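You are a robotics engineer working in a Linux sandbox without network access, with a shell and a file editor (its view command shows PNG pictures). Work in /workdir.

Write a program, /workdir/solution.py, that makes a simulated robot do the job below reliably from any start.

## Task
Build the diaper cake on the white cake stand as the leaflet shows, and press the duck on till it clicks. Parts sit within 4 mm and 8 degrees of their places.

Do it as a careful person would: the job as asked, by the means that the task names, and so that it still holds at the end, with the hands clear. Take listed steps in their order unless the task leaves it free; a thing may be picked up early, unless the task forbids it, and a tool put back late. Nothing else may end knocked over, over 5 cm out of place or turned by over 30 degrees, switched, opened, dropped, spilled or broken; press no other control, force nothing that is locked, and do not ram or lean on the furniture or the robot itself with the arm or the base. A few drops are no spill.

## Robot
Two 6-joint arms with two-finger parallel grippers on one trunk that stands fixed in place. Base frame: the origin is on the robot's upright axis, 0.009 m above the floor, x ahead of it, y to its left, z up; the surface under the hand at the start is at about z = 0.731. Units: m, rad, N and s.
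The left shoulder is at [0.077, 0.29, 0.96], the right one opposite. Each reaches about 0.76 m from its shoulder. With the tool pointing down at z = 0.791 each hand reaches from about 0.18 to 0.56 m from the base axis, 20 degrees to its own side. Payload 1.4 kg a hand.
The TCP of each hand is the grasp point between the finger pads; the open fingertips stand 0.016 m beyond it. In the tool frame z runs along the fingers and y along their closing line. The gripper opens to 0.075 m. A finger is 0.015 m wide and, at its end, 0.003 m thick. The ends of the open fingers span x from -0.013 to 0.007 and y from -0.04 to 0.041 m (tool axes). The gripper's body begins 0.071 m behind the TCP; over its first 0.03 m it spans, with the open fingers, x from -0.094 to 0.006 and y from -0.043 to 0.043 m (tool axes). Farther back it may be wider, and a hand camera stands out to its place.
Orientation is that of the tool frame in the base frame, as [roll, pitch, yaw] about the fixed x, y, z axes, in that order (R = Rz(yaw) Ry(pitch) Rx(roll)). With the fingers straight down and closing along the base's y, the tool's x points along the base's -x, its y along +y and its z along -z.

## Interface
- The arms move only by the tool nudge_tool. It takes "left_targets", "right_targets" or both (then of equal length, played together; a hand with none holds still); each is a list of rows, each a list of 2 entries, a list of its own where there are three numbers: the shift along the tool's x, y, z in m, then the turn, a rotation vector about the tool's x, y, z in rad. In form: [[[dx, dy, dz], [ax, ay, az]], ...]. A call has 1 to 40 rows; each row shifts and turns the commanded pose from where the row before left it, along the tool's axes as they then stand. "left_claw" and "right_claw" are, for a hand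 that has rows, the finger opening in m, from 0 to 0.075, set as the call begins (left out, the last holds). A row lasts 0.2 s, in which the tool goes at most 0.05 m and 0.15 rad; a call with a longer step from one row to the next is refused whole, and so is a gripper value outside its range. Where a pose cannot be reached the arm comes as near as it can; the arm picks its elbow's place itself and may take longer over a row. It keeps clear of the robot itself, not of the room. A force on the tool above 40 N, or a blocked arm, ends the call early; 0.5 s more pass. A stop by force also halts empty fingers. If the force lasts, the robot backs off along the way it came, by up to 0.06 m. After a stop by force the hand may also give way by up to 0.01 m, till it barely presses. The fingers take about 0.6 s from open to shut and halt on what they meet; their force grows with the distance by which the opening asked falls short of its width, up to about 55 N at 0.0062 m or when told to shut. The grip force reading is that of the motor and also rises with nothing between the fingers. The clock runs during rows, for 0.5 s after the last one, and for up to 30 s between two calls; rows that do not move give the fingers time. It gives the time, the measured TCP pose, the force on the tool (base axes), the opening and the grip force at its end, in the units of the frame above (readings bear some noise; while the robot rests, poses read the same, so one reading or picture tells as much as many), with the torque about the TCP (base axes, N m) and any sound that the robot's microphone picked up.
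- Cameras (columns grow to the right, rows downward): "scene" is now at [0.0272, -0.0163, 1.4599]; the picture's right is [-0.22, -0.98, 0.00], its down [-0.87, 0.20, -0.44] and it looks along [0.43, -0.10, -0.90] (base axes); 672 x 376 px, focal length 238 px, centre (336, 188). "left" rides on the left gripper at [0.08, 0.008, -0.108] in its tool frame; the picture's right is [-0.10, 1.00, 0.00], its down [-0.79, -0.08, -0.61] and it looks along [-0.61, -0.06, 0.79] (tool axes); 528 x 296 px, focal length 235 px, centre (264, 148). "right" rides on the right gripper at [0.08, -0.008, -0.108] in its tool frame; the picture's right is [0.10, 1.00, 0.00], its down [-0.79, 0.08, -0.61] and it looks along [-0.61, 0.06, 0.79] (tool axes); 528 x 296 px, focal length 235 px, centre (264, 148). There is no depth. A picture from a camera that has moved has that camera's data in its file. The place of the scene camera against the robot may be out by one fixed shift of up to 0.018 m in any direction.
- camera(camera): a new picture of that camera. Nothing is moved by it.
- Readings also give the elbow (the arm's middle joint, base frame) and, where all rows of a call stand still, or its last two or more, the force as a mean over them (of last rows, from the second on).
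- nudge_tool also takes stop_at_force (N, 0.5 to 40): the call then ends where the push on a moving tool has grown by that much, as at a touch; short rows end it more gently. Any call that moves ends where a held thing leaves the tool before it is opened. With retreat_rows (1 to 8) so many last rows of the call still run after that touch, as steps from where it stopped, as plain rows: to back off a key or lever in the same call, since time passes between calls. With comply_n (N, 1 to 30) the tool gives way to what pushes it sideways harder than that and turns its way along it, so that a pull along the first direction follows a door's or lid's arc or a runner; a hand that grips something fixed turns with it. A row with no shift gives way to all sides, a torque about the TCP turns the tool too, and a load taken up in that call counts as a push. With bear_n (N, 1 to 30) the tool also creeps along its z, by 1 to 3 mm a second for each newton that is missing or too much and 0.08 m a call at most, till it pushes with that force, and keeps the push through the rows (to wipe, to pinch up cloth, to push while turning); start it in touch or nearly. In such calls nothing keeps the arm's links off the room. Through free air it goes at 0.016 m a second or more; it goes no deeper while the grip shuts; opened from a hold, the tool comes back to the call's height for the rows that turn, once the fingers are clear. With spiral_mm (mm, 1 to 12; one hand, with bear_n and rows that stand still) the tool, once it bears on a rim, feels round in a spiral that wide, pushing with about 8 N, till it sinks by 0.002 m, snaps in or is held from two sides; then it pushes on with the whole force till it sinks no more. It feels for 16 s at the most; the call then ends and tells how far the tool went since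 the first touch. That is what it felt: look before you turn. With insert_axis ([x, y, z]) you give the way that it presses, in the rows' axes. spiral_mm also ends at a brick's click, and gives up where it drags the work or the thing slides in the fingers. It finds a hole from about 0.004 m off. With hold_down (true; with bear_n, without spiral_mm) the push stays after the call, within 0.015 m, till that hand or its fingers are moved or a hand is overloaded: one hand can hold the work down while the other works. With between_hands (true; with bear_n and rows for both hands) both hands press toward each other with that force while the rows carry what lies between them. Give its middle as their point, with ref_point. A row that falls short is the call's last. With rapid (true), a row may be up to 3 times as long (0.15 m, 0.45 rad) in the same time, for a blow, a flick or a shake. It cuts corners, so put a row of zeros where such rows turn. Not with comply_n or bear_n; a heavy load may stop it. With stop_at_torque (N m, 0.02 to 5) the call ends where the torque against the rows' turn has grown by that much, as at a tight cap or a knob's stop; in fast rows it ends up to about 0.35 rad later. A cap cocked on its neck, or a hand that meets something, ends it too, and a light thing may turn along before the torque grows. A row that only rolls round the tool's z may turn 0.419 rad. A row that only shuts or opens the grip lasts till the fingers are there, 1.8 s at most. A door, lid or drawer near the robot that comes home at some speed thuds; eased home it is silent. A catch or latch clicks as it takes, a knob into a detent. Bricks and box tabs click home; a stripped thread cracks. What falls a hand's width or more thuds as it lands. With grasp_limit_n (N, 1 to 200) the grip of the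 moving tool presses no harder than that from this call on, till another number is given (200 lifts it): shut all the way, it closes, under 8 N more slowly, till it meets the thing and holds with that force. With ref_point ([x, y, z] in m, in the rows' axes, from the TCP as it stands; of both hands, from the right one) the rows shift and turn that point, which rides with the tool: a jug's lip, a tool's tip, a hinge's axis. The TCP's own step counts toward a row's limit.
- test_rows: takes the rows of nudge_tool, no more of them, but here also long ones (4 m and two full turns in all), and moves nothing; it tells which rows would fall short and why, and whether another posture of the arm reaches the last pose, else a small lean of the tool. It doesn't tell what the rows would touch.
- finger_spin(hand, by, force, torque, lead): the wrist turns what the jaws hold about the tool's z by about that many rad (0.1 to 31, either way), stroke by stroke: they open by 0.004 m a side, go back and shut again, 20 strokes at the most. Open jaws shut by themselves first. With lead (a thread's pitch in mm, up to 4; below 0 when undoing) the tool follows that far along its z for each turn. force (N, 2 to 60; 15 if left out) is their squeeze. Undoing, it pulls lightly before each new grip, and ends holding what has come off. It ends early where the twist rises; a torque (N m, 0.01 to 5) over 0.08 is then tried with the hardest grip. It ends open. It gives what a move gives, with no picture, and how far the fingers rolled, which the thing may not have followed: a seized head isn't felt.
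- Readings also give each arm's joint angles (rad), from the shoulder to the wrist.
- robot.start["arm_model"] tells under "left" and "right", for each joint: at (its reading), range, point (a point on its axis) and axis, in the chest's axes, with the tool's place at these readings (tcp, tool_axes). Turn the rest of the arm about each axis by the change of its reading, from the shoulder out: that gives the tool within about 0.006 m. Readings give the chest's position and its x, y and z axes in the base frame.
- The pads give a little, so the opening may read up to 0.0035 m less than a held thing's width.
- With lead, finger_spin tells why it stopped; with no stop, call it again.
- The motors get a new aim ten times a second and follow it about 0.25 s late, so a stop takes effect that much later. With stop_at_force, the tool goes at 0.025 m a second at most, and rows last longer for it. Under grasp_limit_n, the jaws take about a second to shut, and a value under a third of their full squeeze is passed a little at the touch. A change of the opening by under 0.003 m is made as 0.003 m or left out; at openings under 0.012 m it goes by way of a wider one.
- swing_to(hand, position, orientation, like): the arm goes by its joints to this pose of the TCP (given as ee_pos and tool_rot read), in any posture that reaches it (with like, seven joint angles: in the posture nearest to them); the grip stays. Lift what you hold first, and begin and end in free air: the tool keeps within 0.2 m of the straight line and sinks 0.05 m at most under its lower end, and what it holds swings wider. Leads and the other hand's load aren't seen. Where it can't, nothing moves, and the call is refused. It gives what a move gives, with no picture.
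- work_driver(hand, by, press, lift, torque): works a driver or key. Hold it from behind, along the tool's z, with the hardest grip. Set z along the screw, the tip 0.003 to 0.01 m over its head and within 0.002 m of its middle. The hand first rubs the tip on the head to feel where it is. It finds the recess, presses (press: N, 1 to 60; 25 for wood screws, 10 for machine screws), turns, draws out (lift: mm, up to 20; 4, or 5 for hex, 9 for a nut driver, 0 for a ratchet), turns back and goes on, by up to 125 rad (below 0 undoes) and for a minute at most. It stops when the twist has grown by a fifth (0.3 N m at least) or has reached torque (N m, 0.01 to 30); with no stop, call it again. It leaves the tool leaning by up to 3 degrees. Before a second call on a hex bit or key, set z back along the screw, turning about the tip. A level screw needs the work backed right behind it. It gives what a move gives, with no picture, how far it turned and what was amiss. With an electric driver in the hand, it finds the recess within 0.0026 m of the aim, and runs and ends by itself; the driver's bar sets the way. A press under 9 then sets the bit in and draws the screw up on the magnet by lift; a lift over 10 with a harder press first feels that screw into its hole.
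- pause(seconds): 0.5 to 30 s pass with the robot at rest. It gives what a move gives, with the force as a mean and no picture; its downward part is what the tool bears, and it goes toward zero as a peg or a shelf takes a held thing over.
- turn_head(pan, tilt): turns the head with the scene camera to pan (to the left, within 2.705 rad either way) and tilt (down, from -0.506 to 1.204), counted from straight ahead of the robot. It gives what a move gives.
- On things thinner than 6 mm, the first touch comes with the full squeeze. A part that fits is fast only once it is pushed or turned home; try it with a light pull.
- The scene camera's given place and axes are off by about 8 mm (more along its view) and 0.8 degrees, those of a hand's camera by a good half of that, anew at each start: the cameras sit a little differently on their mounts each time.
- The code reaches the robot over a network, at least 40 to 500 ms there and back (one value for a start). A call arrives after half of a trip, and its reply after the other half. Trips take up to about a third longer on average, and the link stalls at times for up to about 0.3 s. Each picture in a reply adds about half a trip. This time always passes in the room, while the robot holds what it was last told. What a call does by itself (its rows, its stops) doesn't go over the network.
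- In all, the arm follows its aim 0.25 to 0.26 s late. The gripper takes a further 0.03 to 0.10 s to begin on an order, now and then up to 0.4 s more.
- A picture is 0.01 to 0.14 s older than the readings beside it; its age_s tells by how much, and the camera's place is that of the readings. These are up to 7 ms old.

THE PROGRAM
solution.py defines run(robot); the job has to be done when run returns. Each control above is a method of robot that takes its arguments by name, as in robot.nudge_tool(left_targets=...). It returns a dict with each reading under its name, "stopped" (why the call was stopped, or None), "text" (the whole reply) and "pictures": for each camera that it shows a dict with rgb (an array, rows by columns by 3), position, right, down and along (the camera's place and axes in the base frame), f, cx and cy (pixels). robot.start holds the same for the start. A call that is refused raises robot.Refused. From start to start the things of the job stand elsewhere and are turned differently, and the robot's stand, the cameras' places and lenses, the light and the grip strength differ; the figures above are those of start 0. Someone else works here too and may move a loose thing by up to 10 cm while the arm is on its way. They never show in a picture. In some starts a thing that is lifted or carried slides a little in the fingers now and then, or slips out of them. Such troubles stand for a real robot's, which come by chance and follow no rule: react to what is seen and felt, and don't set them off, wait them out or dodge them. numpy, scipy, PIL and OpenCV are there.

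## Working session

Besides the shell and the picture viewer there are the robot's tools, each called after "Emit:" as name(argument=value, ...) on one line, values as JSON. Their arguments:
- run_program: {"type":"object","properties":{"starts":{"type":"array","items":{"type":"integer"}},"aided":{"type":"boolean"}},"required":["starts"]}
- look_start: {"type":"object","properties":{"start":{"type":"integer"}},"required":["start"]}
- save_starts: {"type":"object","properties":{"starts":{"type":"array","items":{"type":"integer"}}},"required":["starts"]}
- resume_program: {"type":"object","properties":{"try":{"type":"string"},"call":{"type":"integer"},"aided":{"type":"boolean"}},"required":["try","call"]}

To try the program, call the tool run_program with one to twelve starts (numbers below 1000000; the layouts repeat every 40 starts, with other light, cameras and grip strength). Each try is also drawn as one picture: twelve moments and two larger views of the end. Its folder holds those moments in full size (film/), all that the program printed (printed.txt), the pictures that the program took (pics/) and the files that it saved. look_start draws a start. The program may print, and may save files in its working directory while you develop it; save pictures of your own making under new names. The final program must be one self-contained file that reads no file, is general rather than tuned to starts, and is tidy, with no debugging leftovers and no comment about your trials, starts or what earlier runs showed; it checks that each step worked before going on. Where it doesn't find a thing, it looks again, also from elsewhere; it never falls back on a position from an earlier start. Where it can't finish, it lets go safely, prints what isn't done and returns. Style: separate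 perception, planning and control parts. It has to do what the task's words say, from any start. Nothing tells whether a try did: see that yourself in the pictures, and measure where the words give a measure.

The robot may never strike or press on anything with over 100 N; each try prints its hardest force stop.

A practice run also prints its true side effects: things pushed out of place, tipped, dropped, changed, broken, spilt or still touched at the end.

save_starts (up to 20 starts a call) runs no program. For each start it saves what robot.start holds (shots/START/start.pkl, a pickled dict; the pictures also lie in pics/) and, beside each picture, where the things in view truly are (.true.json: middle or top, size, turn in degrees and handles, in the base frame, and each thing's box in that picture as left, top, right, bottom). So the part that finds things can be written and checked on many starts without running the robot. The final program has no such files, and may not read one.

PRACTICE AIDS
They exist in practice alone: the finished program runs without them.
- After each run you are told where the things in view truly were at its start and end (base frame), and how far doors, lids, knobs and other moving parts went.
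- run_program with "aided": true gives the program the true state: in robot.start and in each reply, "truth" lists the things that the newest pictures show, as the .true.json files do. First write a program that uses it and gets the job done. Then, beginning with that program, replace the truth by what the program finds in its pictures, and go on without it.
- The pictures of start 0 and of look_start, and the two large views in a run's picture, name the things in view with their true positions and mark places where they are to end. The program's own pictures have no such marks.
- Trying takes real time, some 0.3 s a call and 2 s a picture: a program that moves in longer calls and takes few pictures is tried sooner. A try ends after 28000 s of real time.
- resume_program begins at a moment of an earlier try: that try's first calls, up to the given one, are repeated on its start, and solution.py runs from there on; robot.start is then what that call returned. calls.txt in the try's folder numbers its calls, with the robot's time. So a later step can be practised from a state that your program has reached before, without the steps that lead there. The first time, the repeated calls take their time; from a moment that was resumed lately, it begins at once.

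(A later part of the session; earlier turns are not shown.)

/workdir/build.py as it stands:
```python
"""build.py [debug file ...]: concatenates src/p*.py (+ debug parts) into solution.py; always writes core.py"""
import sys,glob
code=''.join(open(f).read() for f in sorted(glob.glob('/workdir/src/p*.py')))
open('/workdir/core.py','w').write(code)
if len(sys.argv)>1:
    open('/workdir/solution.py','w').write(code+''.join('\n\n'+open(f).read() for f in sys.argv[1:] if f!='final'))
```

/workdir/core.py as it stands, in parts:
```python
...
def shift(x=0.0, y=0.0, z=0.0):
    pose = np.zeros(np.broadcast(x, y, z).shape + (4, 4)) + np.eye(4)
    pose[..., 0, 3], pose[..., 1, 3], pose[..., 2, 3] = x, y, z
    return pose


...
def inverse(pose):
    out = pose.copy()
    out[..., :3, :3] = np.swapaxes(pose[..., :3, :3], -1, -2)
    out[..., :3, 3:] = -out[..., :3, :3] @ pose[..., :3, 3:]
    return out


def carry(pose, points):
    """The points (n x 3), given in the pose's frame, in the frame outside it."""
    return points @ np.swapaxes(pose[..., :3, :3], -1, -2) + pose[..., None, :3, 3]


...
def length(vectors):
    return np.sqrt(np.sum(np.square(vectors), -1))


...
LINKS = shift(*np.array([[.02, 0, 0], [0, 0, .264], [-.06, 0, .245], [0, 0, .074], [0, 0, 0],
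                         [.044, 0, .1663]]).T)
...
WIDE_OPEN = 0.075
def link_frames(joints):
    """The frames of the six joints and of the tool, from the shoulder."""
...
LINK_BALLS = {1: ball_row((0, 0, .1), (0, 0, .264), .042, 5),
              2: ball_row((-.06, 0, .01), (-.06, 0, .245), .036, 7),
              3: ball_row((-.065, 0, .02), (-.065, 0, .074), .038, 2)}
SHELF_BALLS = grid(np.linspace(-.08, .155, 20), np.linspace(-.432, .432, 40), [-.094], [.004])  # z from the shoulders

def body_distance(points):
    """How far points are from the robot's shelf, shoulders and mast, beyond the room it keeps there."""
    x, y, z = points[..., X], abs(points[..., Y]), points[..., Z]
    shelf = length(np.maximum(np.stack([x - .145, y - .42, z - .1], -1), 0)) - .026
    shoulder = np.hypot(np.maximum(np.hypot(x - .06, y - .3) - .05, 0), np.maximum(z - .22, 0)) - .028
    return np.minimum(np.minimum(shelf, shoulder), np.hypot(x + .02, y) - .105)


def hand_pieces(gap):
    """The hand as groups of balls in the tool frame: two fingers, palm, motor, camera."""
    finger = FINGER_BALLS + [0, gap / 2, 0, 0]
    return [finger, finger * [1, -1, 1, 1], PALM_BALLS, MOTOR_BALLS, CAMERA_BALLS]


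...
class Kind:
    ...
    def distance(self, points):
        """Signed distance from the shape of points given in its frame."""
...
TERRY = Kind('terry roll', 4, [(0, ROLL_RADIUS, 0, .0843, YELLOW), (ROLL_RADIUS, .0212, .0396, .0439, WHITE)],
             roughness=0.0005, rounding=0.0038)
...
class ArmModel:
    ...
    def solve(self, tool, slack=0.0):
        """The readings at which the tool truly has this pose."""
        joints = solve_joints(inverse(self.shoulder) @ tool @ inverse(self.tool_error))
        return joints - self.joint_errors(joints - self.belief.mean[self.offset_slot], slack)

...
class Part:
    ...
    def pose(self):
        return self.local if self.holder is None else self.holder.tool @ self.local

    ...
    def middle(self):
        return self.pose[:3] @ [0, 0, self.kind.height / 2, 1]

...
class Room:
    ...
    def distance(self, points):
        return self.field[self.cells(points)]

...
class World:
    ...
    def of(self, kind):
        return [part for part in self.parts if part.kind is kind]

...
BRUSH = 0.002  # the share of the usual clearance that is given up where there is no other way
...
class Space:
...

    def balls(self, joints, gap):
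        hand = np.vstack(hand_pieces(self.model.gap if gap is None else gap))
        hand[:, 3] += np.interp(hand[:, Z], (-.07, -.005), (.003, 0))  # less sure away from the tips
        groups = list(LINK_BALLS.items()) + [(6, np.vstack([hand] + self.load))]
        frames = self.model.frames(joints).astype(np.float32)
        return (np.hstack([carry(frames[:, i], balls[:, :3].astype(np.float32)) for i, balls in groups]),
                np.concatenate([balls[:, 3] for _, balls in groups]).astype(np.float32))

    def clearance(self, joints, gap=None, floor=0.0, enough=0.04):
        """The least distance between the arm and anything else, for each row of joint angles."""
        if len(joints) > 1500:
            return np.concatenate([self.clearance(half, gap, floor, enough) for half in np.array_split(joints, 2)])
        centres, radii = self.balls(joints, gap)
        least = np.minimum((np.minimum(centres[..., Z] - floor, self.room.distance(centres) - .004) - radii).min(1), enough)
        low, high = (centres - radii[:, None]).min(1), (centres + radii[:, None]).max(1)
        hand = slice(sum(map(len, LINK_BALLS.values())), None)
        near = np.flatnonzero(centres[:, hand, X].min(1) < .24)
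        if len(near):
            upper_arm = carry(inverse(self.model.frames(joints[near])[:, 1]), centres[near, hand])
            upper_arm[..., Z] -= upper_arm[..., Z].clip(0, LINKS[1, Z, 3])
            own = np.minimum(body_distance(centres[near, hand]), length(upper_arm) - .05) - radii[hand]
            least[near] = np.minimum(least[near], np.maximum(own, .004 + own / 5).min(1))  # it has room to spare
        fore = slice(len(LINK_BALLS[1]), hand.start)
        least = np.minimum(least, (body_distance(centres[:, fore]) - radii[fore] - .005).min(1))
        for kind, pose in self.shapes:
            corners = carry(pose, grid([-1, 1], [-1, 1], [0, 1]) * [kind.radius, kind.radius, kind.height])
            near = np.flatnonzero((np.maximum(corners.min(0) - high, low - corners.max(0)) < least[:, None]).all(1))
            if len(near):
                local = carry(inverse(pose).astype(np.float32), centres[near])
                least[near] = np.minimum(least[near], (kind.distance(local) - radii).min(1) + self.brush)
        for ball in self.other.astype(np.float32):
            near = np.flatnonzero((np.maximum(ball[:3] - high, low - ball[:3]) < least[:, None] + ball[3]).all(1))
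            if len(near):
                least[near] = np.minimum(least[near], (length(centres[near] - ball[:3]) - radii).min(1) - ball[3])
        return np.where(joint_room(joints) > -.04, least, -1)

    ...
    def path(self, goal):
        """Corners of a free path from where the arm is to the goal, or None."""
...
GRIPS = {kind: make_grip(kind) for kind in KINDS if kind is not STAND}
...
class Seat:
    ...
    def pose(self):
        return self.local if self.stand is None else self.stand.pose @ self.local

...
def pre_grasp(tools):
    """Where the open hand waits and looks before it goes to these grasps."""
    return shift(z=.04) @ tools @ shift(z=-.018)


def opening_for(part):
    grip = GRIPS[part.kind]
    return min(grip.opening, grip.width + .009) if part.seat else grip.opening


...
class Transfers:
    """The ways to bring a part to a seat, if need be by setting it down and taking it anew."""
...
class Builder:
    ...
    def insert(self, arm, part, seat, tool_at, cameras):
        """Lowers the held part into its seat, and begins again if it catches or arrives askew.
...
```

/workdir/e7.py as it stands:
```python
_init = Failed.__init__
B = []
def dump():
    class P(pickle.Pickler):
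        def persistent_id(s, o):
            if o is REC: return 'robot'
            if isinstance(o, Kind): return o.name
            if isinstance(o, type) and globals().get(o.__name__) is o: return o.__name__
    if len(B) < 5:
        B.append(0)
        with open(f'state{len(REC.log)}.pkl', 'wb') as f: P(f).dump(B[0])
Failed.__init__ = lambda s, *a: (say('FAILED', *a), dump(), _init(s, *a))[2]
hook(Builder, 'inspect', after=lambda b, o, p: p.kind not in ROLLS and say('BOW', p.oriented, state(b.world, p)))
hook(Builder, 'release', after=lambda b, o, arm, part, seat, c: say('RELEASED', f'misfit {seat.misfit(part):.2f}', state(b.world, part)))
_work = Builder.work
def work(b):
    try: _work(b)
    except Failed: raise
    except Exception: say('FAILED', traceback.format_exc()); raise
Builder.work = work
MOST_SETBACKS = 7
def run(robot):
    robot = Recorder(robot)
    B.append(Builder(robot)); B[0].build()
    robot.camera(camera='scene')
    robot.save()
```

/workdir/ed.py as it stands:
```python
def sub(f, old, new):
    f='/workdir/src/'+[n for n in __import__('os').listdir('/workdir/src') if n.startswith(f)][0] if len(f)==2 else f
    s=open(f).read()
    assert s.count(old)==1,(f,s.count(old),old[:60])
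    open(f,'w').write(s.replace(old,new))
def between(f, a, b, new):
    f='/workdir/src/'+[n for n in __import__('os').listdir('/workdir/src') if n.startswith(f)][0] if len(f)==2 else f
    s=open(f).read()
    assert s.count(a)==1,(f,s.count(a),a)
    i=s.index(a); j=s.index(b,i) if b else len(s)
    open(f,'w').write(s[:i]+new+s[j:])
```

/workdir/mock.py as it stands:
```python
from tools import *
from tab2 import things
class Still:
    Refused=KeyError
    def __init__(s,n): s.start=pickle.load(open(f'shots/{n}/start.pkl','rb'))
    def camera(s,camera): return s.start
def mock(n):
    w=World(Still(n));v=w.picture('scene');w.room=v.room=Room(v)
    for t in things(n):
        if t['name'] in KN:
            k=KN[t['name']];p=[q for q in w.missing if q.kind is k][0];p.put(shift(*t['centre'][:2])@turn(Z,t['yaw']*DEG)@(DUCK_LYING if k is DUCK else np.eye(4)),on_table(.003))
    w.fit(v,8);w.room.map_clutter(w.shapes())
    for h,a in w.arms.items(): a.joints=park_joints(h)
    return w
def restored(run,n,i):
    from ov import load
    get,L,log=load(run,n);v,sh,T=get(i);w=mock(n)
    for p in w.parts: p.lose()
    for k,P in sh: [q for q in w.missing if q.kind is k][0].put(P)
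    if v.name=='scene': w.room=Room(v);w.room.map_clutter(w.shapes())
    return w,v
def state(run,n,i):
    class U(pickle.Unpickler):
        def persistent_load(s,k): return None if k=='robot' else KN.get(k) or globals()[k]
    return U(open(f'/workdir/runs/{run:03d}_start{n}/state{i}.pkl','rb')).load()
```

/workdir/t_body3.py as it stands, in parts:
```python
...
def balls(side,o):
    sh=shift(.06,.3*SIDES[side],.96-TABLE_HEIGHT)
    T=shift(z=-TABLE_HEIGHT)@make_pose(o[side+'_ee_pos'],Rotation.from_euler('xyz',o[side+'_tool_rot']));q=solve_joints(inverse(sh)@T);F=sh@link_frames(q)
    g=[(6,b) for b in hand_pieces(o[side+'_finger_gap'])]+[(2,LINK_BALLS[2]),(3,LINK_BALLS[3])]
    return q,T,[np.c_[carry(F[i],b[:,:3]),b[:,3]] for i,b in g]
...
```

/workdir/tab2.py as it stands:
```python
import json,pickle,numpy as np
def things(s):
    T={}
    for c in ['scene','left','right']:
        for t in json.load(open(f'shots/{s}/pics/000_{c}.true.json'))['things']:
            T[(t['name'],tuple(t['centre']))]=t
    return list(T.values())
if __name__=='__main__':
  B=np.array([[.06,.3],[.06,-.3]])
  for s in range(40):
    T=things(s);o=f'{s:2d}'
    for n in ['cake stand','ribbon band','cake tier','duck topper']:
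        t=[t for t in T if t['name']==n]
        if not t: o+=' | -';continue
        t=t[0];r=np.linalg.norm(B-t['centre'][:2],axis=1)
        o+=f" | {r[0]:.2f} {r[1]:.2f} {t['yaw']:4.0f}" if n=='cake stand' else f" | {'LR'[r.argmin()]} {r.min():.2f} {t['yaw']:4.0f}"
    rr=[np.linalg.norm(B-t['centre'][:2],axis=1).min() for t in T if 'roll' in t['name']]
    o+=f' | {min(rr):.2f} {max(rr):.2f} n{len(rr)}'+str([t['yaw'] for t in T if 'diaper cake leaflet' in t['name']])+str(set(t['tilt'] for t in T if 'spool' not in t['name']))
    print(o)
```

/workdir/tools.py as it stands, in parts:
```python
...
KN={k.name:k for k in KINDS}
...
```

```bash
cd /workdir && cat > /tmp/e.py <<'E'
import sys; sys.path.insert(0,'/workdir')
from ed import *
between('p3', "    def balls(self, joints, gap):", "        for kind, pose in self.shapes:", '''    def balls(self, frames, gap):
        hand = np.vstack(hand_pieces(self.model.gap if gap is None else gap))
        hand[:, 3] += np.interp(hand[:, Z], (-.07, -.005), (.003, 0))  # less sure away from the tips
        groups = list(LINK_BALLS.items()) + [(6, np.vstack([hand] + self.load))]
        return (np.hstack([carry(frames[:, i].astype(np.float32), balls[:, :3].astype(np.float32)) for i, balls in groups]),
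                np.concatenate([balls[:, 3] for _, balls in groups]).astype(np.float32))

    def own_clearance(self, joints, gap):
        """How far the hand is from where the robot, which goes by its readings, would stop it short of its body."""
        frames, hand = self.model.nominal_shoulder @ link_frames(joints), slice(LINK_BALL_COUNT, None)
        centres, radii = self.balls(frames, gap)
        radii[len(radii) - sum(map(len, self.load)):] -= .012  # it keeps more room than a load needs
        upper_arm = carry(inverse(frames[:, 1]), centres[:, hand])
        upper_arm[..., Z] -= upper_arm[..., Z].clip(0, LINKS[1, Z, 3])
        return (np.minimum(body_distance(centres[:, hand]), length(upper_arm) - .04) - radii[hand]).min(1)

    def clearance(self, joints, gap=None, floor=0.0, enough=0.04):
        """The least distance between the arm and anything else, for each row of joint angles."""
        if len(joints) > 1500:
            return np.concatenate([self.clearance(half, gap, floor, enough) for half in np.array_split(joints, 2)])
        centres, radii = self.balls(self.model.frames(joints), gap)
        least = np.minimum((np.minimum(centres[..., Z] - floor, self.room.distance(centres) - .004) - radii).min(1), enough)
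        low, high = (centres - radii[:, None]).min(1), (centres + radii[:, None]).max(1)
        near = np.flatnonzero(centres[:, LINK_BALL_COUNT:, X].min(1) < .24)
        if len(near):
            least[near] = np.minimum(least[near], self.own_clearance(joints[near], gap) + 3 * self.brush)
        fore = slice(len(LINK_BALLS[1]), LINK_BALL_COUNT)
        least = np.minimum(least, (body_distance(centres[:, fore]) - radii[fore] - .005).min(1))
''')
sub('p0', "SHELF_BALLS = grid", "LINK_BALL_COUNT = sum(map(len, LINK_BALLS.values()))\nSHELF_BALLS = grid")
sub('p0', "np.maximum(z - .22, 0)) - .028", "np.maximum(z - .22, 0)) - .015")
sub('p3', "    grip = GRIPS[part.kind]\n    return min(grip.opening, grip.width + .009) if part.seat else grip.opening", 
'''    """How far the fingers open for a part: less in the cake and close to the robot."""
    grip = GRIPS[part.kind]
    return min(grip.opening, grip.width + (.009 if part.seat else .012 + max(part.middle[X] - .2, 0)))''')
E
python /tmp/e.py; python build.py; cat > /tmp/t.py <<'E'
import sys; sys.path.insert(0,'/workdir')
from mock import *
def rep(w,p,tag):
    o=[]
    for br in (0,BRUSH):
        t=Transfers(w,p,brush=br);k=np.unravel_index(t.take.argmin(),t.take.shape);sp=t.spaces[k[0]];T=p.pose@t.grip.tools[k[1:]]
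        q=sp.model.solve(np.array([pre_grasp(T),shift(z=.028)@T,T]))
        o+=[np.isfinite(t.take).sum(),t.take.min().round(1),q[2].round(1),(sp.own_clearance(q,opening_for(p))*1e3).round(),(sp.own_clearance(q[:1],WIDE_OPEN)*1e3).round()]
        if np.isfinite(t.take).any():break
    print(tag,p.kind.name,p.middle[:2],*o)
b=state(28,110,653);w=b.world
for a in w.arms.values():a.setbacks=[]
rep(w,[p for p in w.of(TERRY) if not p.seat][0],110)
for n in range(40):
    if any(t['centre'][0]<.235 and t['name'] in KN for t in things(n)):
        w=mock(n)
        for p in w.parts:
            if p.middle[0]<.235: rep(w,p,n)
E
python /tmp/t.py
```

```text
110 terry roll [ 0.19 -0.03] 16 1.2 [-1.1  0.5  1.9  0.7  0.  -1.3] [10.  9.  6.] [10.]
0 diaper roll [ 0.22 -0.06] 165 0.2 [0.9 0.4 2.  0.7 0.  0.4] [25. 22. 17.] [24.]
0 diaper roll [0.22 0.29] 59 0.2 [ 0.1 -0.   2.6  0.6 -0.  -0.6] [26. 20. 16.] [24.]
0 diaper roll [0.22 0.03] 158 0.2 [-1.   0.5  1.9  0.7 -0.  -0.4] [23. 19. 14.] [21.]
3 diaper roll [0.22 0.24] 82 0.2 [-0.2  0.   2.5  0.6 -0.  -0.4] [23. 12. 12.] [23.]
6 duck topper [ 0.21 -0.49] 19 1.4 [-1.   0.5  2.2  0.5 -0.1  0.2] [46. 34.  7.] [46.]
6 terry roll [ 0.23 -0.23] 151 0.1 [ 0.4  0.1  2.5  0.6 -0.  -0. ] [21. 14. 14.] [21.]
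16 diaper roll [0.23 0.25] 102 0.2 [-0.2  0.   2.5  0.6 -0.  -0.4] [27. 19. 19.] [27.]
16 diaper roll [0.22 0.34] 19 0.3 [ 0.1 -0.1  2.6  0.6  0.   0.6] [21. 17. 11.] [19.]
17 terry roll [0.23 0.12] 275 0.1 [-0.8  0.3  2.2  0.7 -0.  -0. ] [28. 22. 15.] [25.]
17 diaper roll [0.23 0.36] 117 0.2 [0.3 0.  2.5 0.6 0.  0.3] [23. 15. 14.] [23.]
17 diaper roll [0.2  0.53] 180 0.1 [ 1.   0.4  2.1  0.7 -0.  -0. ] [91. 86. 60.] [91.]
29 terry roll [ 0.21 -0.31] 17 2.6 [-1.2  1.1  1.1  0.2  0.7  0.6] [19.  6.  5.] [14.]
29 terry roll [ 0.22 -0.22] 72 0.2 [0.4 0.  2.5 0.6 0.  0.4] [28. 18. 18.] [28.]
29 terry roll [ 0.19 -0.43] 18 0.2 [-0.7  0.1  2.5  0.6 -0.  -0.2] [18. 13. 13.] [22.]
```

```bash
cd /workdir && python build.py dbg.py e7.py && python -c "import solution"
```

```text
(no output)
```

Emit:
run_program(starts=[150,149,118,119,120,125,127,140,126,123,136,174], aided=true)

```text
start 150: the program ran to its end; ended at 1111 s after 707 calls; force stops 0; side effects: none; picture: runs/029_start150/film.png
truly, at the start (base frame, m): cake stand middle [0.564, -0.139, 0.842], turned -87.0 degrees; ribbon band middle [0.576, 0.109, 0.76], turned -97.0 degrees; cake tier middle [0.336, -0.461, 0.759], turned -17.0 degrees; diaper roll middle [0.369, -0.078, 0.779], turned 122.0 degrees; diaper roll middle [0.412, 0.014, 0.779], turned 58.0 degrees; diaper roll middle [0.467, 0.339, 0.779], turned 140.0 degrees; diaper roll middle [0.446, 0.112, 0.779], turned -5.0 degrees; diaper roll middle [0.593, 0.257, 0.779], turned 92.0 degrees; diaper roll middle [0.402, 0.209, 0.779], turned 134.0 degrees; diaper roll middle [0.475, 0.24, 0.779], turned 158.0 degrees; terry roll middle [0.596, -0.442, 0.779], turned -84.0 degrees; terry roll middle [0.468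, -0.322, 0.779], turned -43.0 degrees; terry roll middle [0.382, -0.283, 0.779], turned 142.0 degrees; terry roll middle [0.34, -0.186, 0.779], turned 97.0 degrees; duck topper middle [0.671, -0.344, 0.753], turned -130.0 degrees; wide purple spool middle [0.477, 0.513, 0.771], turned -3.0 degrees
truly, at the end (base frame, m): cake stand middle [0.564, -0.139, 0.842], turned -87.0 degrees; ribbon band middle [0.565, -0.14, 0.776], turned 41.0 degrees; cake tier middle [0.565, -0.139, 0.865], turned 40.0 degrees; diaper roll middle [0.516, -0.141, 0.8], turned 53.0 degrees; diaper roll middle [0.533, -0.179, 0.8], turned -39.0 degrees; diaper roll middle [0.533, -0.1, 0.8], turned 89.0 degrees; diaper roll middle [0.574, -0.091, 0.8], turned 119.0 degrees; terry roll middle [0.566, -0.108, 0.889], turned 14.0 degrees; terry roll middle [0.561, -0.169, 0.889], turned -137.0 degrees; terry roll middle [0.533, -0.138, 0.889], turned 70.0 degrees; duck topper middle [0.565, -0.138, 0.969], turned 40.0 degrees; wide purple spool middle [0.477, 0.513, 0.771], turned -3.0 degrees; wide pink spool middle [0.481, 0.581, 0.771], turned -3.0 degrees; wide teal spool middle [0.485, 0.648, 0.771], turned -3.0 degrees; spool rest middle [0.483, 0.615, 0.744], turned -93.0 degrees
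The cake is built and the duck has clicked.

start 149: the program ran to its end; ended at 1094 s after 598 calls; force stops 0; side effects: none; picture: runs/029_start149/film.png
truly, at the start (base frame, m): cake stand middle [0.388, -0.167, 0.849], turned -105.0 degrees; ribbon band middle [0.483, 0.054, 0.767], turned -99.0 degrees; cake tier middle [0.539, -0.419, 0.766], turned -135.0 degrees; diaper roll middle [0.245, -0.092, 0.787], turned 65.0 degrees; diaper roll middle [0.304, 0.213, 0.787], turned 95.0 degrees; diaper roll middle [0.53, 0.221, 0.787], turned -81.0 degrees; diaper roll middle [0.245, 0.071, 0.787], turned -143.0 degrees; diaper roll middle [0.4, 0.226, 0.787], turned -96.0 degrees; diaper roll middle [0.318, 0.019, 0.787], turned 27.0 degrees; diaper roll middle [0.379, 0.298, 0.787], turned -22.0 degrees; terry roll middle [0.208, -0.304, 0.787], turned 20.0 degrees; terry roll middle [0.217, -0.22, 0.787], turned -134.0 degrees; terry roll middle [0.194, -0.425, 0.787], turned 54.0 degrees; terry roll middle [0.38, -0.353, 0.787], turned 90.0 degrees; duck topper middle [0.368, -0.491, 0.761], turned 100.0 degrees
truly, at the end (base frame, m): cake stand middle [0.388, -0.167, 0.849], turned -105.0 degrees; ribbon band middle [0.39, -0.164, 0.783], turned 150.0 degrees; cake tier middle [0.388, -0.166, 0.872], turned 149.0 degrees; diaper roll middle [0.362, -0.21, 0.808], turned -52.0 degrees; diaper roll middle [0.391, -0.115, 0.808], turned 12.0 degrees; diaper roll middle [0.35, -0.135, 0.808], turned 165.0 degrees; diaper roll middle [0.339, -0.175, 0.808], turned 51.0 degrees; terry roll middle [0.359, -0.175, 0.897], turned 84.0 degrees; terry roll middle [0.396, -0.195, 0.897], turned 130.0 degrees; terry roll middle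 [0.417, -0.158, 0.897], turned 49.0 degrees; terry roll middle [0.38, -0.138, 0.897], turned 171.0 degrees; duck topper middle [0.387, -0.167, 0.977], turned 152.0 degrees; wide purple spool middle [0.386, 0.485, 0.779], turned -9.0 degrees; wide pink spool middle [0.397, 0.552, 0.779], turned -9.0 degrees; wide teal spool middle [0.407, 0.619, 0.779], turned -9.0 degrees; spool rest middle [0.402, 0.585, 0.751], turned -99.0 degrees
The cake is built and the duck has clicked.

start 118: the program ran to its end; ended at 1244 s after 627 calls; force stops 0; side effects: none; picture: runs/029_start118/film.png
truly, at the start (base frame, m): cake stand middle [0.45, 0.005, 0.837], turned -89.0 degrees; ribbon band middle [0.523, 0.244, 0.755], turned -176.0 degrees; cake tier middle [0.602, -0.23, 0.754], turned 119.0 degrees; diaper roll middle [0.382, 0.253, 0.774], turned 117.0 degrees; diaper roll middle [0.308, 0.184, 0.774], turned 6.0 degrees; diaper roll middle [0.397, 0.163, 0.774], turned 72.0 degrees; diaper roll middle [0.281, -0.005, 0.774], turned 174.0 degrees; diaper roll middle [0.296, 0.08, 0.774], turned -18.0 degrees; diaper roll middle [0.303, 0.393, 0.774], turned 159.0 degrees; diaper roll middle [0.465, 0.402, 0.774], turned 53.0 degrees; terry roll middle [0.499, -0.43, 0.774], turned 59.0 degrees; terry roll middle [0.357, -0.327, 0.774], turned 39.0 degrees; terry roll middle [0.285, -0.078, 0.774], turned -95.0 degrees; terry roll middle [0.276, -0.211, 0.774], turned -97.0 degrees; duck topper middle [0.386, -0.201, 0.748], turned -180.0 degrees
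truly, at the end (base frame, m): cake stand middle [0.45, 0.005, 0.837], turned -89.0 degrees; ribbon band middle [0.452, 0.007, 0.771], turned 140.0 degrees; cake tier middle [0.45, 0.005, 0.86], turned 139.0 degrees; diaper roll middle [0.42, 0.045, 0.795], turned 78.0 degrees; diaper roll middle [0.46, -0.043, 0.795], turned 71.0 degrees; diaper roll middle [0.418, -0.031, 0.795], turned 45.0 degrees; diaper roll middle [0.399, 0.008, 0.795], turned 1.0 degrees; terry roll middle [0.482, 0.008, 0.884], turned 89.0 degrees; terry roll middle [0.42, 0.003, 0.884], turned 42.0 degrees; terry roll middle [0.452, -0.026, 0.884], turned -89.0 degrees; terry roll middle [0.448, 0.035, 0.884], turned -87.0 degrees; duck topper middle [0.449, 0.005, 0.964], turned 143.0 degrees; wide purple spool middle [0.382, 0.66, 0.766], turned -1.0 degrees; wide pink spool middle [0.383, 0.728, 0.766], turned -1.0 degrees; spool rest middle [0.384, 0.761, 0.739], turned -91.0 degrees
The cake is built and the duck has clicked.

start 119: the program ran to its end; ended at 1216 s after 731 calls; force stops 0; side effects: none; picture: runs/029_start119/film.png
truly, at the start (base frame, m): cake stand middle [0.575, -0.075, 0.854], turned -109.0 degrees; ribbon band middle [0.682, 0.148, 0.772], turned -77.0 degrees; cake tier middle [0.649, -0.354, 0.771], turned 170.0 degrees; diaper roll middle [0.353, -0.255, 0.791], turned 101.0 degrees; diaper roll middle [0.403, 0.041, 0.791], turned 148.0 degrees; diaper roll middle [0.354, -0.124, 0.791], turned 15.0 degrees; diaper roll middle [0.473, 0.141, 0.791], turned 92.0 degrees; diaper roll middle [0.559, 0.37, 0.791], turned -34.0 degrees; diaper roll middle [0.52, 0.262, 0.791], turned -111.0 degrees; diaper roll middle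 [0.392, 0.194, 0.791], turned -70.0 degrees; terry roll middle [0.412, -0.311, 0.791], turned -114.0 degrees; terry roll middle [0.378, -0.032, 0.791], turned -60.0 degrees; terry roll middle [0.476, -0.22, 0.791], turned -90.0 degrees; terry roll middle [0.316, -0.395, 0.791], turned 153.0 degrees; duck topper middle [0.517, -0.318, 0.766], turned -5.0 degrees; wide purple spool middle [0.571, 0.581, 0.783], turned -11.0 degrees
truly, at the end (base frame, m): cake stand middle [0.577, -0.073, 0.854], turned -109.0 degrees; ribbon band middle [0.578, -0.071, 0.788], turned 143.0 degrees; cake tier middle [0.578, -0.072, 0.877], turned 147.0 degrees; diaper roll middle [0.543, -0.033, 0.812], turned 59.0 degrees; diaper roll middle [0.549, -0.112, 0.812], turned 61.0 degrees; diaper roll middle [0.586, -0.025, 0.812], turned -85.0 degrees; diaper roll middle [0.527, -0.074, 0.812], turned 176.0 degrees; terry roll middle [0.584, -0.101, 0.901], turned -15.0 degrees; terry roll middle [0.572, -0.043, 0.901], turned -64.0 degrees; terry roll middle [0.608, -0.067, 0.901], turned -80.0 degrees; terry roll middle [0.547, -0.079, 0.901], turned -133.0 degrees; duck topper middle [0.576, -0.072, 0.981], turned 144.0 degrees
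The cake is built and the duck has clicked.

start 120: the program ran to its end; ended at 1433 s after 892 calls; force stops 0; side effects: none; picture: runs/029_start120/film.png
truly, at the start (base frame, m): cake stand middle [0.416, -0.068, 0.852], turned -81.0 degrees; ribbon band middle [0.392, 0.151, 0.77], turned -72.0 degrees; cake tier middle [0.602, -0.319, 0.769], turned -108.0 degrees; diaper roll middle [0.563, 0.052, 0.79], turned 46.0 degrees; diaper roll middle [0.219, -0.057, 0.79], turned 58.0 degrees; diaper roll middle [0.251, 0.181, 0.79], turned 180.0 degrees; diaper roll middle [0.223, 0.286, 0.79], turned 176.0 degrees; diaper roll middle [0.22, 0.025, 0.79], turned -163.0 degrees; diaper roll middle [0.466, 0.333, 0.79], turned -98.0 degrees; diaper roll middle [0.332, 0.39, 0.79], turned -73.0 degrees; terry roll middle [0.379, -0.459, 0.79], turned -146.0 degrees; terry roll middle [0.424, -0.327, 0.79], turned 55.0 degrees; terry roll middle [0.388, -0.564, 0.79], turned -34.0 degrees; terry roll middle [0.287, -0.418, 0.79], turned 24.0 degrees; duck topper middle [0.296, -0.32, 0.764], turned -27.0 degrees; wide purple spool middle [0.241, 0.563, 0.782], turned 6.0 degrees
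truly, at the end (base frame, m): cake stand middle [0.417, -0.068, 0.852], turned -81.0 degrees; ribbon band middle [0.417, -0.066, 0.786], turned 154.0 degrees; cake tier middle [0.418, -0.068, 0.875], turned 154.0 degrees; diaper roll middle [0.396, -0.112, 0.811], turned -54.0 degrees; diaper roll middle [0.379, -0.037, 0.811], turned 72.0 degrees; diaper roll middle [0.419, -0.019, 0.811], turned -150.0 degrees; diaper roll middle [0.368, -0.079, 0.811], turned 149.0 degrees; terry roll middle [0.426, -0.097, 0.9], turned -43.0 degrees; terry roll middle [0.446, -0.058, 0.9], turned 82.0 degrees; terry roll middle [0.407, -0.039, 0.9], turned 23.0 degrees; terry roll middle [0.387, -0.078, 0.9], turned 90.0 degrees; duck topper middle [0.416, -0.068, 0.98], turned 154.0 degrees; wide purple spool middle [0.241, 0.563, 0.782], turned 6.0 degrees; wide pink spool middle [0.234, 0.63, 0.782], turned 6.0 degrees; wide teal spool middle [0.227, 0.697, 0.782], turned 6.0 degrees; narrow yellow spool middle [0.366, 0.569, 0.782], turned 6.0 degrees
The cake is built and the duck has clicked.

start 125: the program ran to its end; ended at 1377 s after 705 calls; force stops 0; side effects: none; picture: runs/029_start125/film.png
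truly, at the start (base frame, m): cake stand middle [0.507, 0.084, 0.837], turned -84.0 degrees; ribbon band middle [0.577, 0.336, 0.755], turned 5.0 degrees; cake tier middle [0.659, -0.145, 0.754], turned 159.0 degrees; diaper roll middle [0.438, 0.248, 0.774], turned -80.0 degrees; diaper roll middle [0.358, 0.043, 0.774], turned 176.0 degrees; diaper roll middle [0.532, 0.466, 0.774], turned -163.0 degrees; diaper roll middle [0.325, 0.188, 0.774], turned -169.0 degrees; diaper roll middle [0.354, 0.321, 0.774], turned 81.0 degrees; diaper roll middle [0.316, 0.456, 0.774], turned -109.0 degrees; diaper roll middle [0.39, 0.508, 0.774], turned -26.0 degrees; terry roll middle [0.668, 0.046, 0.774], turned 24.0 degrees; terry roll middle [0.389, -0.162, 0.774], turned 39.0 degrees; terry roll middle [0.514, -0.291, 0.774], turned 51.0 degrees; terry roll middle [0.35, 0.118, 0.774], turned -25.0 degrees; duck topper middle [0.5, -0.15, 0.748], turned -62.0 degrees
truly, at the end (base frame, m): cake stand middle [0.507, 0.083, 0.837], turned -84.0 degrees; ribbon band middle [0.509, 0.083, 0.771], turned 70.0 degrees; cake tier middle [0.508, 0.083, 0.86], turned 70.0 degrees; diaper roll middle [0.464, 0.059, 0.795], turned 163.0 degrees; diaper roll middle [0.5, 0.033, 0.795], turned 150.0 degrees; diaper roll middle [0.491, 0.13, 0.795], turned 123.0 degrees; diaper roll middle [0.457, 0.1, 0.795], turned -124.0 degrees; terry roll middle [0.496, 0.11, 0.884], turned 86.0 degrees; terry roll middle [0.519, 0.056, 0.884], turned 120.0 degrees; terry roll middle [0.479, 0.07, 0.884], turned -1.0 degrees; duck topper middle [0.507, 0.084, 0.964], turned 71.0 degrees; wide purple spool middle [0.338, 0.733, 0.766], turned 6.0 degrees; wide pink spool middle [0.331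, 0.8, 0.766], turned 6.0 degrees
The cake is built and the duck has clicked.

start 127: the program ran to its end; ended at 1001 s after 621 calls; force stops 0; side effects: none; picture: runs/029_start127/film.png
truly, at the start (base frame, m): cake stand middle [0.512, 0.056, 0.852], turned -177.0 degrees; ribbon band middle [0.529, 0.272, 0.77], turned -97.0 degrees; cake tier middle [0.707, -0.161, 0.769], turned 145.0 degrees; diaper roll middle [0.375, 0.259, 0.789], turned 33.0 degrees; diaper roll middle [0.294, 0.161, 0.789], turned -87.0 degrees; diaper roll middle [0.354, 0.084, 0.789], turned 74.0 degrees; diaper roll middle [0.371, -0.05, 0.789], turned 31.0 degrees; diaper roll middle [0.277, 0.227, 0.789], turned -176.0 degrees; diaper roll middle [0.422, 0.402, 0.789], turned -9.0 degrees; diaper roll middle [0.3, 0.344, 0.789], turned -102.0 degrees; terry roll middle [0.349, -0.232, 0.789], turned 47.0 degrees; terry roll middle [0.517, -0.346, 0.789], turned 21.0 degrees; terry roll middle [0.359, -0.135, 0.789], turned -16.0 degrees; terry roll middle [0.35, -0.311, 0.789], turned 172.0 degrees; duck topper middle [0.461, -0.163, 0.764], turned -148.0 degrees; diaper cake leaflet middle [0.74, 0.26, 0.88], turned -87.0 degrees
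truly, at the end (base frame, m): cake stand middle [0.512, 0.056, 0.852], turned -177.0 degrees; ribbon band middle [0.513, 0.058, 0.786], turned 144.0 degrees; cake tier middle [0.513, 0.057, 0.875], turned 143.0 degrees; diaper roll middle [0.479, 0.092, 0.81], turned -5.0 degrees; diaper roll middle [0.526, 0.008, 0.81], turned -86.0 degrees; diaper roll middle [0.463, 0.054, 0.81], turned 164.0 degrees; diaper roll middle [0.522, 0.106, 0.81], turned -66.0 degrees; diaper roll middle [0.484, 0.017, 0.81], turned 168.0 degrees; terry roll middle [0.508, 0.087, 0.899], turned 61.0 degrees; terry roll middle [0.519, 0.026, 0.899], turned 63.0 degrees; terry roll middle [0.542, 0.06, 0.899], turned 32.0 degrees; terry roll middle [0.484, 0.05, 0.899], turned -136.0 degrees; duck topper middle [0.511, 0.057, 0.979], turned 145.0 degrees; wide purple spool middle [0.349, 0.683, 0.781], turned 2.0 degrees; wide pink spool middle [0.346, 0.75, 0.781], turned 2.0 degrees; narrow yellow spool middle [0.474, 0.681, 0.781], turned 2.0 degrees
The cake is built and the duck has clicked.

start 140: the program ran to its end; ended at 1106 s after 722 calls; force stops 0; side effects: none; picture: runs/029_start140/film.png
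truly, at the start (base frame, m): cake stand middle [0.512, -0.056, 0.837], turned -102.0 degrees; ribbon band middle [0.596, 0.145, 0.755], turned -103.0 degrees; cake tier middle [0.634, -0.304, 0.754], turned 180.0 degrees; diaper roll middle [0.417, 0.147, 0.774], turned 64.0 degrees; diaper roll middle [0.341, 0.039, 0.774], turned -122.0 degrees; diaper roll middle [0.553, 0.375, 0.774], turned 165.0 degrees; diaper roll middle [0.362, 0.194, 0.774], turned -109.0 degrees; diaper roll middle [0.465, 0.279, 0.774], turned 151.0 degrees; diaper roll middle [0.653, 0.257, 0.774], turned -144.0 degrees; diaper roll middle [0.44, 0.377, 0.774], turned 5.0 degrees; terry roll middle [0.3, -0.329, 0.774], turned -157.0 degrees; terry roll middle [0.351, -0.195, 0.774], turned -4.0 degrees; terry roll middle [0.297, -0.133, 0.774], turned 89.0 degrees; terry roll middle [0.348, -0.489, 0.774], turned -48.0 degrees; duck topper middle [0.472, -0.364, 0.749], turned 91.0 degrees
truly, at the end (base frame, m): cake stand middle [0.512, -0.056, 0.837], turned -102.0 degrees; ribbon band middle [0.513, -0.054, 0.771], turned 137.0 degrees; cake tier middle [0.512, -0.055, 0.86], turned 140.0 degrees; diaper roll middle [0.478, -0.092, 0.795], turned 16.0 degrees; diaper roll middle [0.519, -0.105, 0.795], turned -112.0 degrees; diaper roll middle [0.529, -0.009, 0.795], turned 91.0 degrees; diaper roll middle [0.485, -0.015, 0.795], turned 145.0 degrees; diaper roll middle [0.463, -0.051, 0.795], turned -73.0 degrees; terry roll middle [0.481, -0.059, 0.884], turned -108.0 degrees; terry roll middle [0.513, -0.086, 0.884], turned 46.0 degrees; terry roll middle [0.51, -0.027, 0.884], turned 92.0 degrees; terry roll middle [0.543, -0.055, 0.884], turned 9.0 degrees; duck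 topper middle [0.511, -0.056, 0.964], turned 139.0 degrees
The cake is built and the duck has clicked.

start 126: the program ran to its end; ended at 1103 s after 671 calls; force stops 0; side effects: none; picture: runs/029_start126/film.png
truly, at the start (base frame, m): cake stand middle [0.447, -0.168, 0.853], turned -96.0 degrees; ribbon band middle [0.575, 0.131, 0.771], turned -98.0 degrees; cake tier middle [0.607, -0.347, 0.77], turned 175.0 degrees; diaper roll middle [0.321, 0.0, 0.79], turned -155.0 degrees; diaper roll middle [0.517, 0.341, 0.79], turned 40.0 degrees; diaper roll middle [0.295, -0.131, 0.79], turned 55.0 degrees; diaper roll middle [0.463, 0.002, 0.79], turned 138.0 degrees; diaper roll middle [0.596, -0.014, 0.79], turned 1.0 degrees; diaper roll middle [0.328, 0.19, 0.79], turned 89.0 degrees; diaper roll middle [0.408, 0.263, 0.79], turned -121.0 degrees; terry roll middle [0.236, -0.226, 0.79], turned 85.0 degrees; terry roll middle [0.386, 0.074, 0.79], turned -139.0 degrees; terry roll middle [0.393, -0.332, 0.79], turned 167.0 degrees; terry roll middle [0.44, -0.499, 0.79], turned 10.0 degrees; duck topper middle [0.207, -0.49, 0.764], turned 17.0 degrees; wide purple spool middle [0.442, 0.53, 0.782], turned -11.0 degrees
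truly, at the end (base frame, m): cake stand middle [0.448, -0.168, 0.853], turned -96.0 degrees; ribbon band middle [0.45, -0.166, 0.787], turned 139.0 degrees; cake tier middle [0.448, -0.167, 0.876], turned 138.0 degrees; diaper roll middle [0.415, -0.204, 0.811], turned 74.0 degrees; diaper roll middle [0.417, -0.128, 0.811], turned 30.0 degrees; diaper roll middle [0.461, -0.119, 0.811], turned 49.0 degrees; diaper roll middle [0.397, -0.165, 0.811], turned 67.0 degrees; terry roll middle [0.447, -0.138, 0.9], turned 125.0 degrees; terry roll middle [0.45, -0.198, 0.9], turned -124.0 degrees; terry roll middle [0.418, -0.171, 0.9], turned 172.0 degrees; terry roll middle [0.478, -0.166, 0.9], turned 54.0 degrees; duck topper middle [0.447, -0.167, 0.98], turned 141.0 degrees; wide purple spool middle [0.442, 0.53, 0.782], turned -11.0 degrees; wide pink spool middle [0.455, 0.596, 0.782], turned -11.0 degrees; wide teal spool middle [0.467, 0.662, 0.782], turned -11.0 degrees; spool rest middle [0.461, 0.629, 0.755], turned -101.0 degrees
The cake is built and the duck has clicked.

start 123: the program ran to its end; ended at 1341 s after 699 calls; force stops 0; side effects: none; picture: runs/029_start123/film.png
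truly, at the start (base frame, m): cake stand middle [0.466, -0.084, 0.852], turned -77.0 degrees; ribbon band middle [0.492, 0.135, 0.77], turned 94.0 degrees; cake tier middle [0.596, -0.261, 0.769], turned -88.0 degrees; diaper roll middle [0.638, -0.012, 0.789], turned 37.0 degrees; diaper roll middle [0.311, -0.049, 0.789], turned 80.0 degrees; diaper roll middle [0.345, -0.18, 0.789], turned 107.0 degrees; diaper roll middle [0.318, 0.232, 0.789], turned -12.0 degrees; diaper roll middle [0.278, 0.122, 0.789], turned -97.0 degrees; diaper roll middle [0.404, 0.267, 0.789], turned -125.0 degrees; diaper roll middle [0.224, 0.241, 0.789], turned -162.0 degrees; terry roll middle [0.648, -0.414, 0.789], turned -175.0 degrees; terry roll middle [0.414, -0.383, 0.789], turned -165.0 degrees; terry roll middle [0.445, -0.555, 0.789], turned -68.0 degrees; terry roll middle [0.466, -0.453, 0.789], turned -132.0 degrees; duck topper middle [0.561, -0.432, 0.764], turned 60.0 degrees
truly, at the end (base frame, m): cake stand middle [0.466, -0.084, 0.852], turned -77.0 degrees; ribbon band middle [0.468, -0.085, 0.786], turned 74.0 degrees; cake tier middle [0.467, -0.084, 0.875], turned 70.0 degrees; diaper roll middle [0.423, -0.111, 0.81], turned -6.0 degrees; diaper roll middle [0.419, -0.07, 0.81], turned -134.0 degrees; diaper roll middle [0.448, -0.038, 0.81], turned -144.0 degrees; diaper roll middle [0.458, -0.135, 0.81], turned -159.0 degrees; terry roll middle [0.48, -0.11, 0.899], turned -87.0 degrees; terry roll middle [0.438, -0.096, 0.899], turned -126.0 degrees; terry roll middle [0.494, -0.071, 0.899], turned -10.0 degrees; terry roll middle [0.453, -0.056, 0.899], turned -138.0 degrees; duck topper middle [0.466, -0.083, 0.979], turned 69.0 degrees; wide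 purple spool middle [0.219, 0.54, 0.781], turned 13.0 degrees; wide pink spool middle [0.204, 0.606, 0.781], turned 13.0 degrees; wide teal spool middle [0.188, 0.672, 0.781], turned 13.0 degrees; narrow yellow spool middle [0.342, 0.562, 0.781], turned 13.0 degrees
Not done: diaper roll: 1 of 7 not in place

start 136: the program ran to its end; ended at 1119 s after 678 calls; force stops 0; side effects: none; picture: runs/029_start136/film.png
truly, at the start (base frame, m): cake stand middle [0.419, -0.07, 0.841], turned -103.0 degrees; ribbon band middle [0.512, 0.137, 0.759], turned 162.0 degrees; cake tier middle [0.449, -0.287, 0.758], turned 18.0 degrees; diaper roll middle [0.199, -0.139, 0.779], turned 18.0 degrees; diaper roll middle [0.34, 0.268, 0.779], turned 159.0 degrees; diaper roll middle [0.247, -0.065, 0.779], turned 114.0 degrees; diaper roll middle [0.251, 0.123, 0.779], turned 167.0 degrees; diaper roll middle [0.388, 0.34, 0.779], turned 94.0 degrees; diaper roll middle [0.456, 0.3, 0.779], turned -66.0 degrees; diaper roll middle [0.539, 0.359, 0.779], turned 41.0 degrees; terry roll middle [0.342, 0.098, 0.779], turned -36.0 degrees; terry roll middle [0.236, -0.264, 0.779], turned -106.0 degrees; terry roll middle [0.2, -0.423, 0.779], turned -61.0 degrees; terry roll middle [0.203, -0.337, 0.779], turned -72.0 degrees; duck topper middle [0.282, -0.46, 0.753], turned -45.0 degrees; diaper cake leaflet middle [0.758, 0.121, 0.869], turned -103.0 degrees
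truly, at the end (base frame, m): cake stand middle [0.419, -0.07, 0.841], turned -103.0 degrees; ribbon band middle [0.421, -0.068, 0.775], turned 125.0 degrees; cake tier middle [0.419, -0.069, 0.864], turned 124.0 degrees; diaper roll middle [0.376, -0.096, 0.8], turned -77.0 degrees; diaper roll middle [0.402, -0.022, 0.8], turned 92.0 degrees; diaper roll middle [0.414, -0.12, 0.8], turned 140.0 degrees; diaper roll middle [0.372, -0.053, 0.8], turned -59.0 degrees; diaper roll middle [0.443, -0.026, 0.8], turned -133.0 degrees; terry roll middle [0.449, -0.075, 0.889], turned -86.0 degrees; terry roll middle [0.413, -0.101, 0.889], turned -146.0 degrees; terry roll middle [0.424, -0.04, 0.889], turned 65.0 degrees; terry roll middle [0.388, -0.065, 0.889], turned -111.0 degrees; duck topper middle [0.418, -0.069, 0.968], turned 124.0 degrees; wide purple spool middle [0.428, 0.637, 0.771], turned -11.0 degrees; wide pink spool middle [0.441, 0.703, 0.771], turned -11.0 degrees
The cake is built and the duck has clicked.

start 174: the program ran to its end; ended at 1390 s after 688 calls; force stops 0; side effects: none; picture: runs/029_start174/film.png
truly, at the start (base frame, m): cake stand middle [0.473, 0.15, 0.849], turned -77.0 degrees; ribbon band middle [0.508, 0.467, 0.767], turned -72.0 degrees; cake tier middle [0.719, 0.056, 0.766], turned -46.0 degrees; diaper roll middle [0.501, 0.339, 0.787], turned -77.0 degrees; diaper roll middle [0.29, 0.405, 0.787], turned -151.0 degrees; diaper roll middle [0.299, 0.332, 0.787], turned 175.0 degrees; diaper roll middle [0.358, 0.272, 0.787], turned 132.0 degrees; diaper roll middle [0.397, 0.361, 0.787], turned 51.0 degrees; diaper roll middle [0.354, 0.452, 0.787], turned -109.0 degrees; terry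 roll middle [0.334, 0.04, 0.787], turned -150.0 degrees; terry roll middle [0.658, -0.18, 0.787], turned 59.0 degrees; terry roll middle [0.622, -0.314, 0.787], turned -146.0 degrees; terry roll middle [0.533, 0.011, 0.787], turned -5.0 degrees; duck topper middle [0.47, -0.23, 0.761], turned 93.0 degrees; diaper cake leaflet middle [0.738, 0.422, 0.877], turned -77.0 degrees
truly, at the end (base frame, m): cake stand middle [0.474, 0.15, 0.849], turned -77.0 degrees; ribbon band middle [0.475, 0.152, 0.783], turned 126.0 degrees; cake tier middle [0.473, 0.151, 0.872], turned 125.0 degrees; diaper roll middle [0.522, 0.159, 0.808], turned 179.0 degrees; diaper roll middle [0.469, 0.102, 0.808], turned -111.0 degrees; diaper roll middle [0.432, 0.124, 0.808], turned 71.0 degrees; diaper roll middle [0.497, 0.194, 0.808], turned -49.0 degrees; diaper roll middle [0.455, 0.197, 0.808], turned -179.0 degrees; diaper roll middle [0.426, 0.166, 0.808], turned -152.0 degrees; terry roll middle [0.504, 0.145, 0.897], turned -122.0 degrees; terry roll middle [0.444, 0.154, 0.897], turned 69.0 degrees; terry roll middle [0.468, 0.12, 0.897], turned -57.0 degrees; terry roll middle [0.478, 0.182, 0.897], turned -53.0 degrees; duck topper middle [0.473, 0.151, 0.977], turned 128.0 degrees; wide purple spool middle [0.236, 0.75, 0.779], turned 13.0 degrees; wide pink spool middle [0.22, 0.816, 0.779], turned 13.0 degrees
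The cake is built and the duck has clicked.
```

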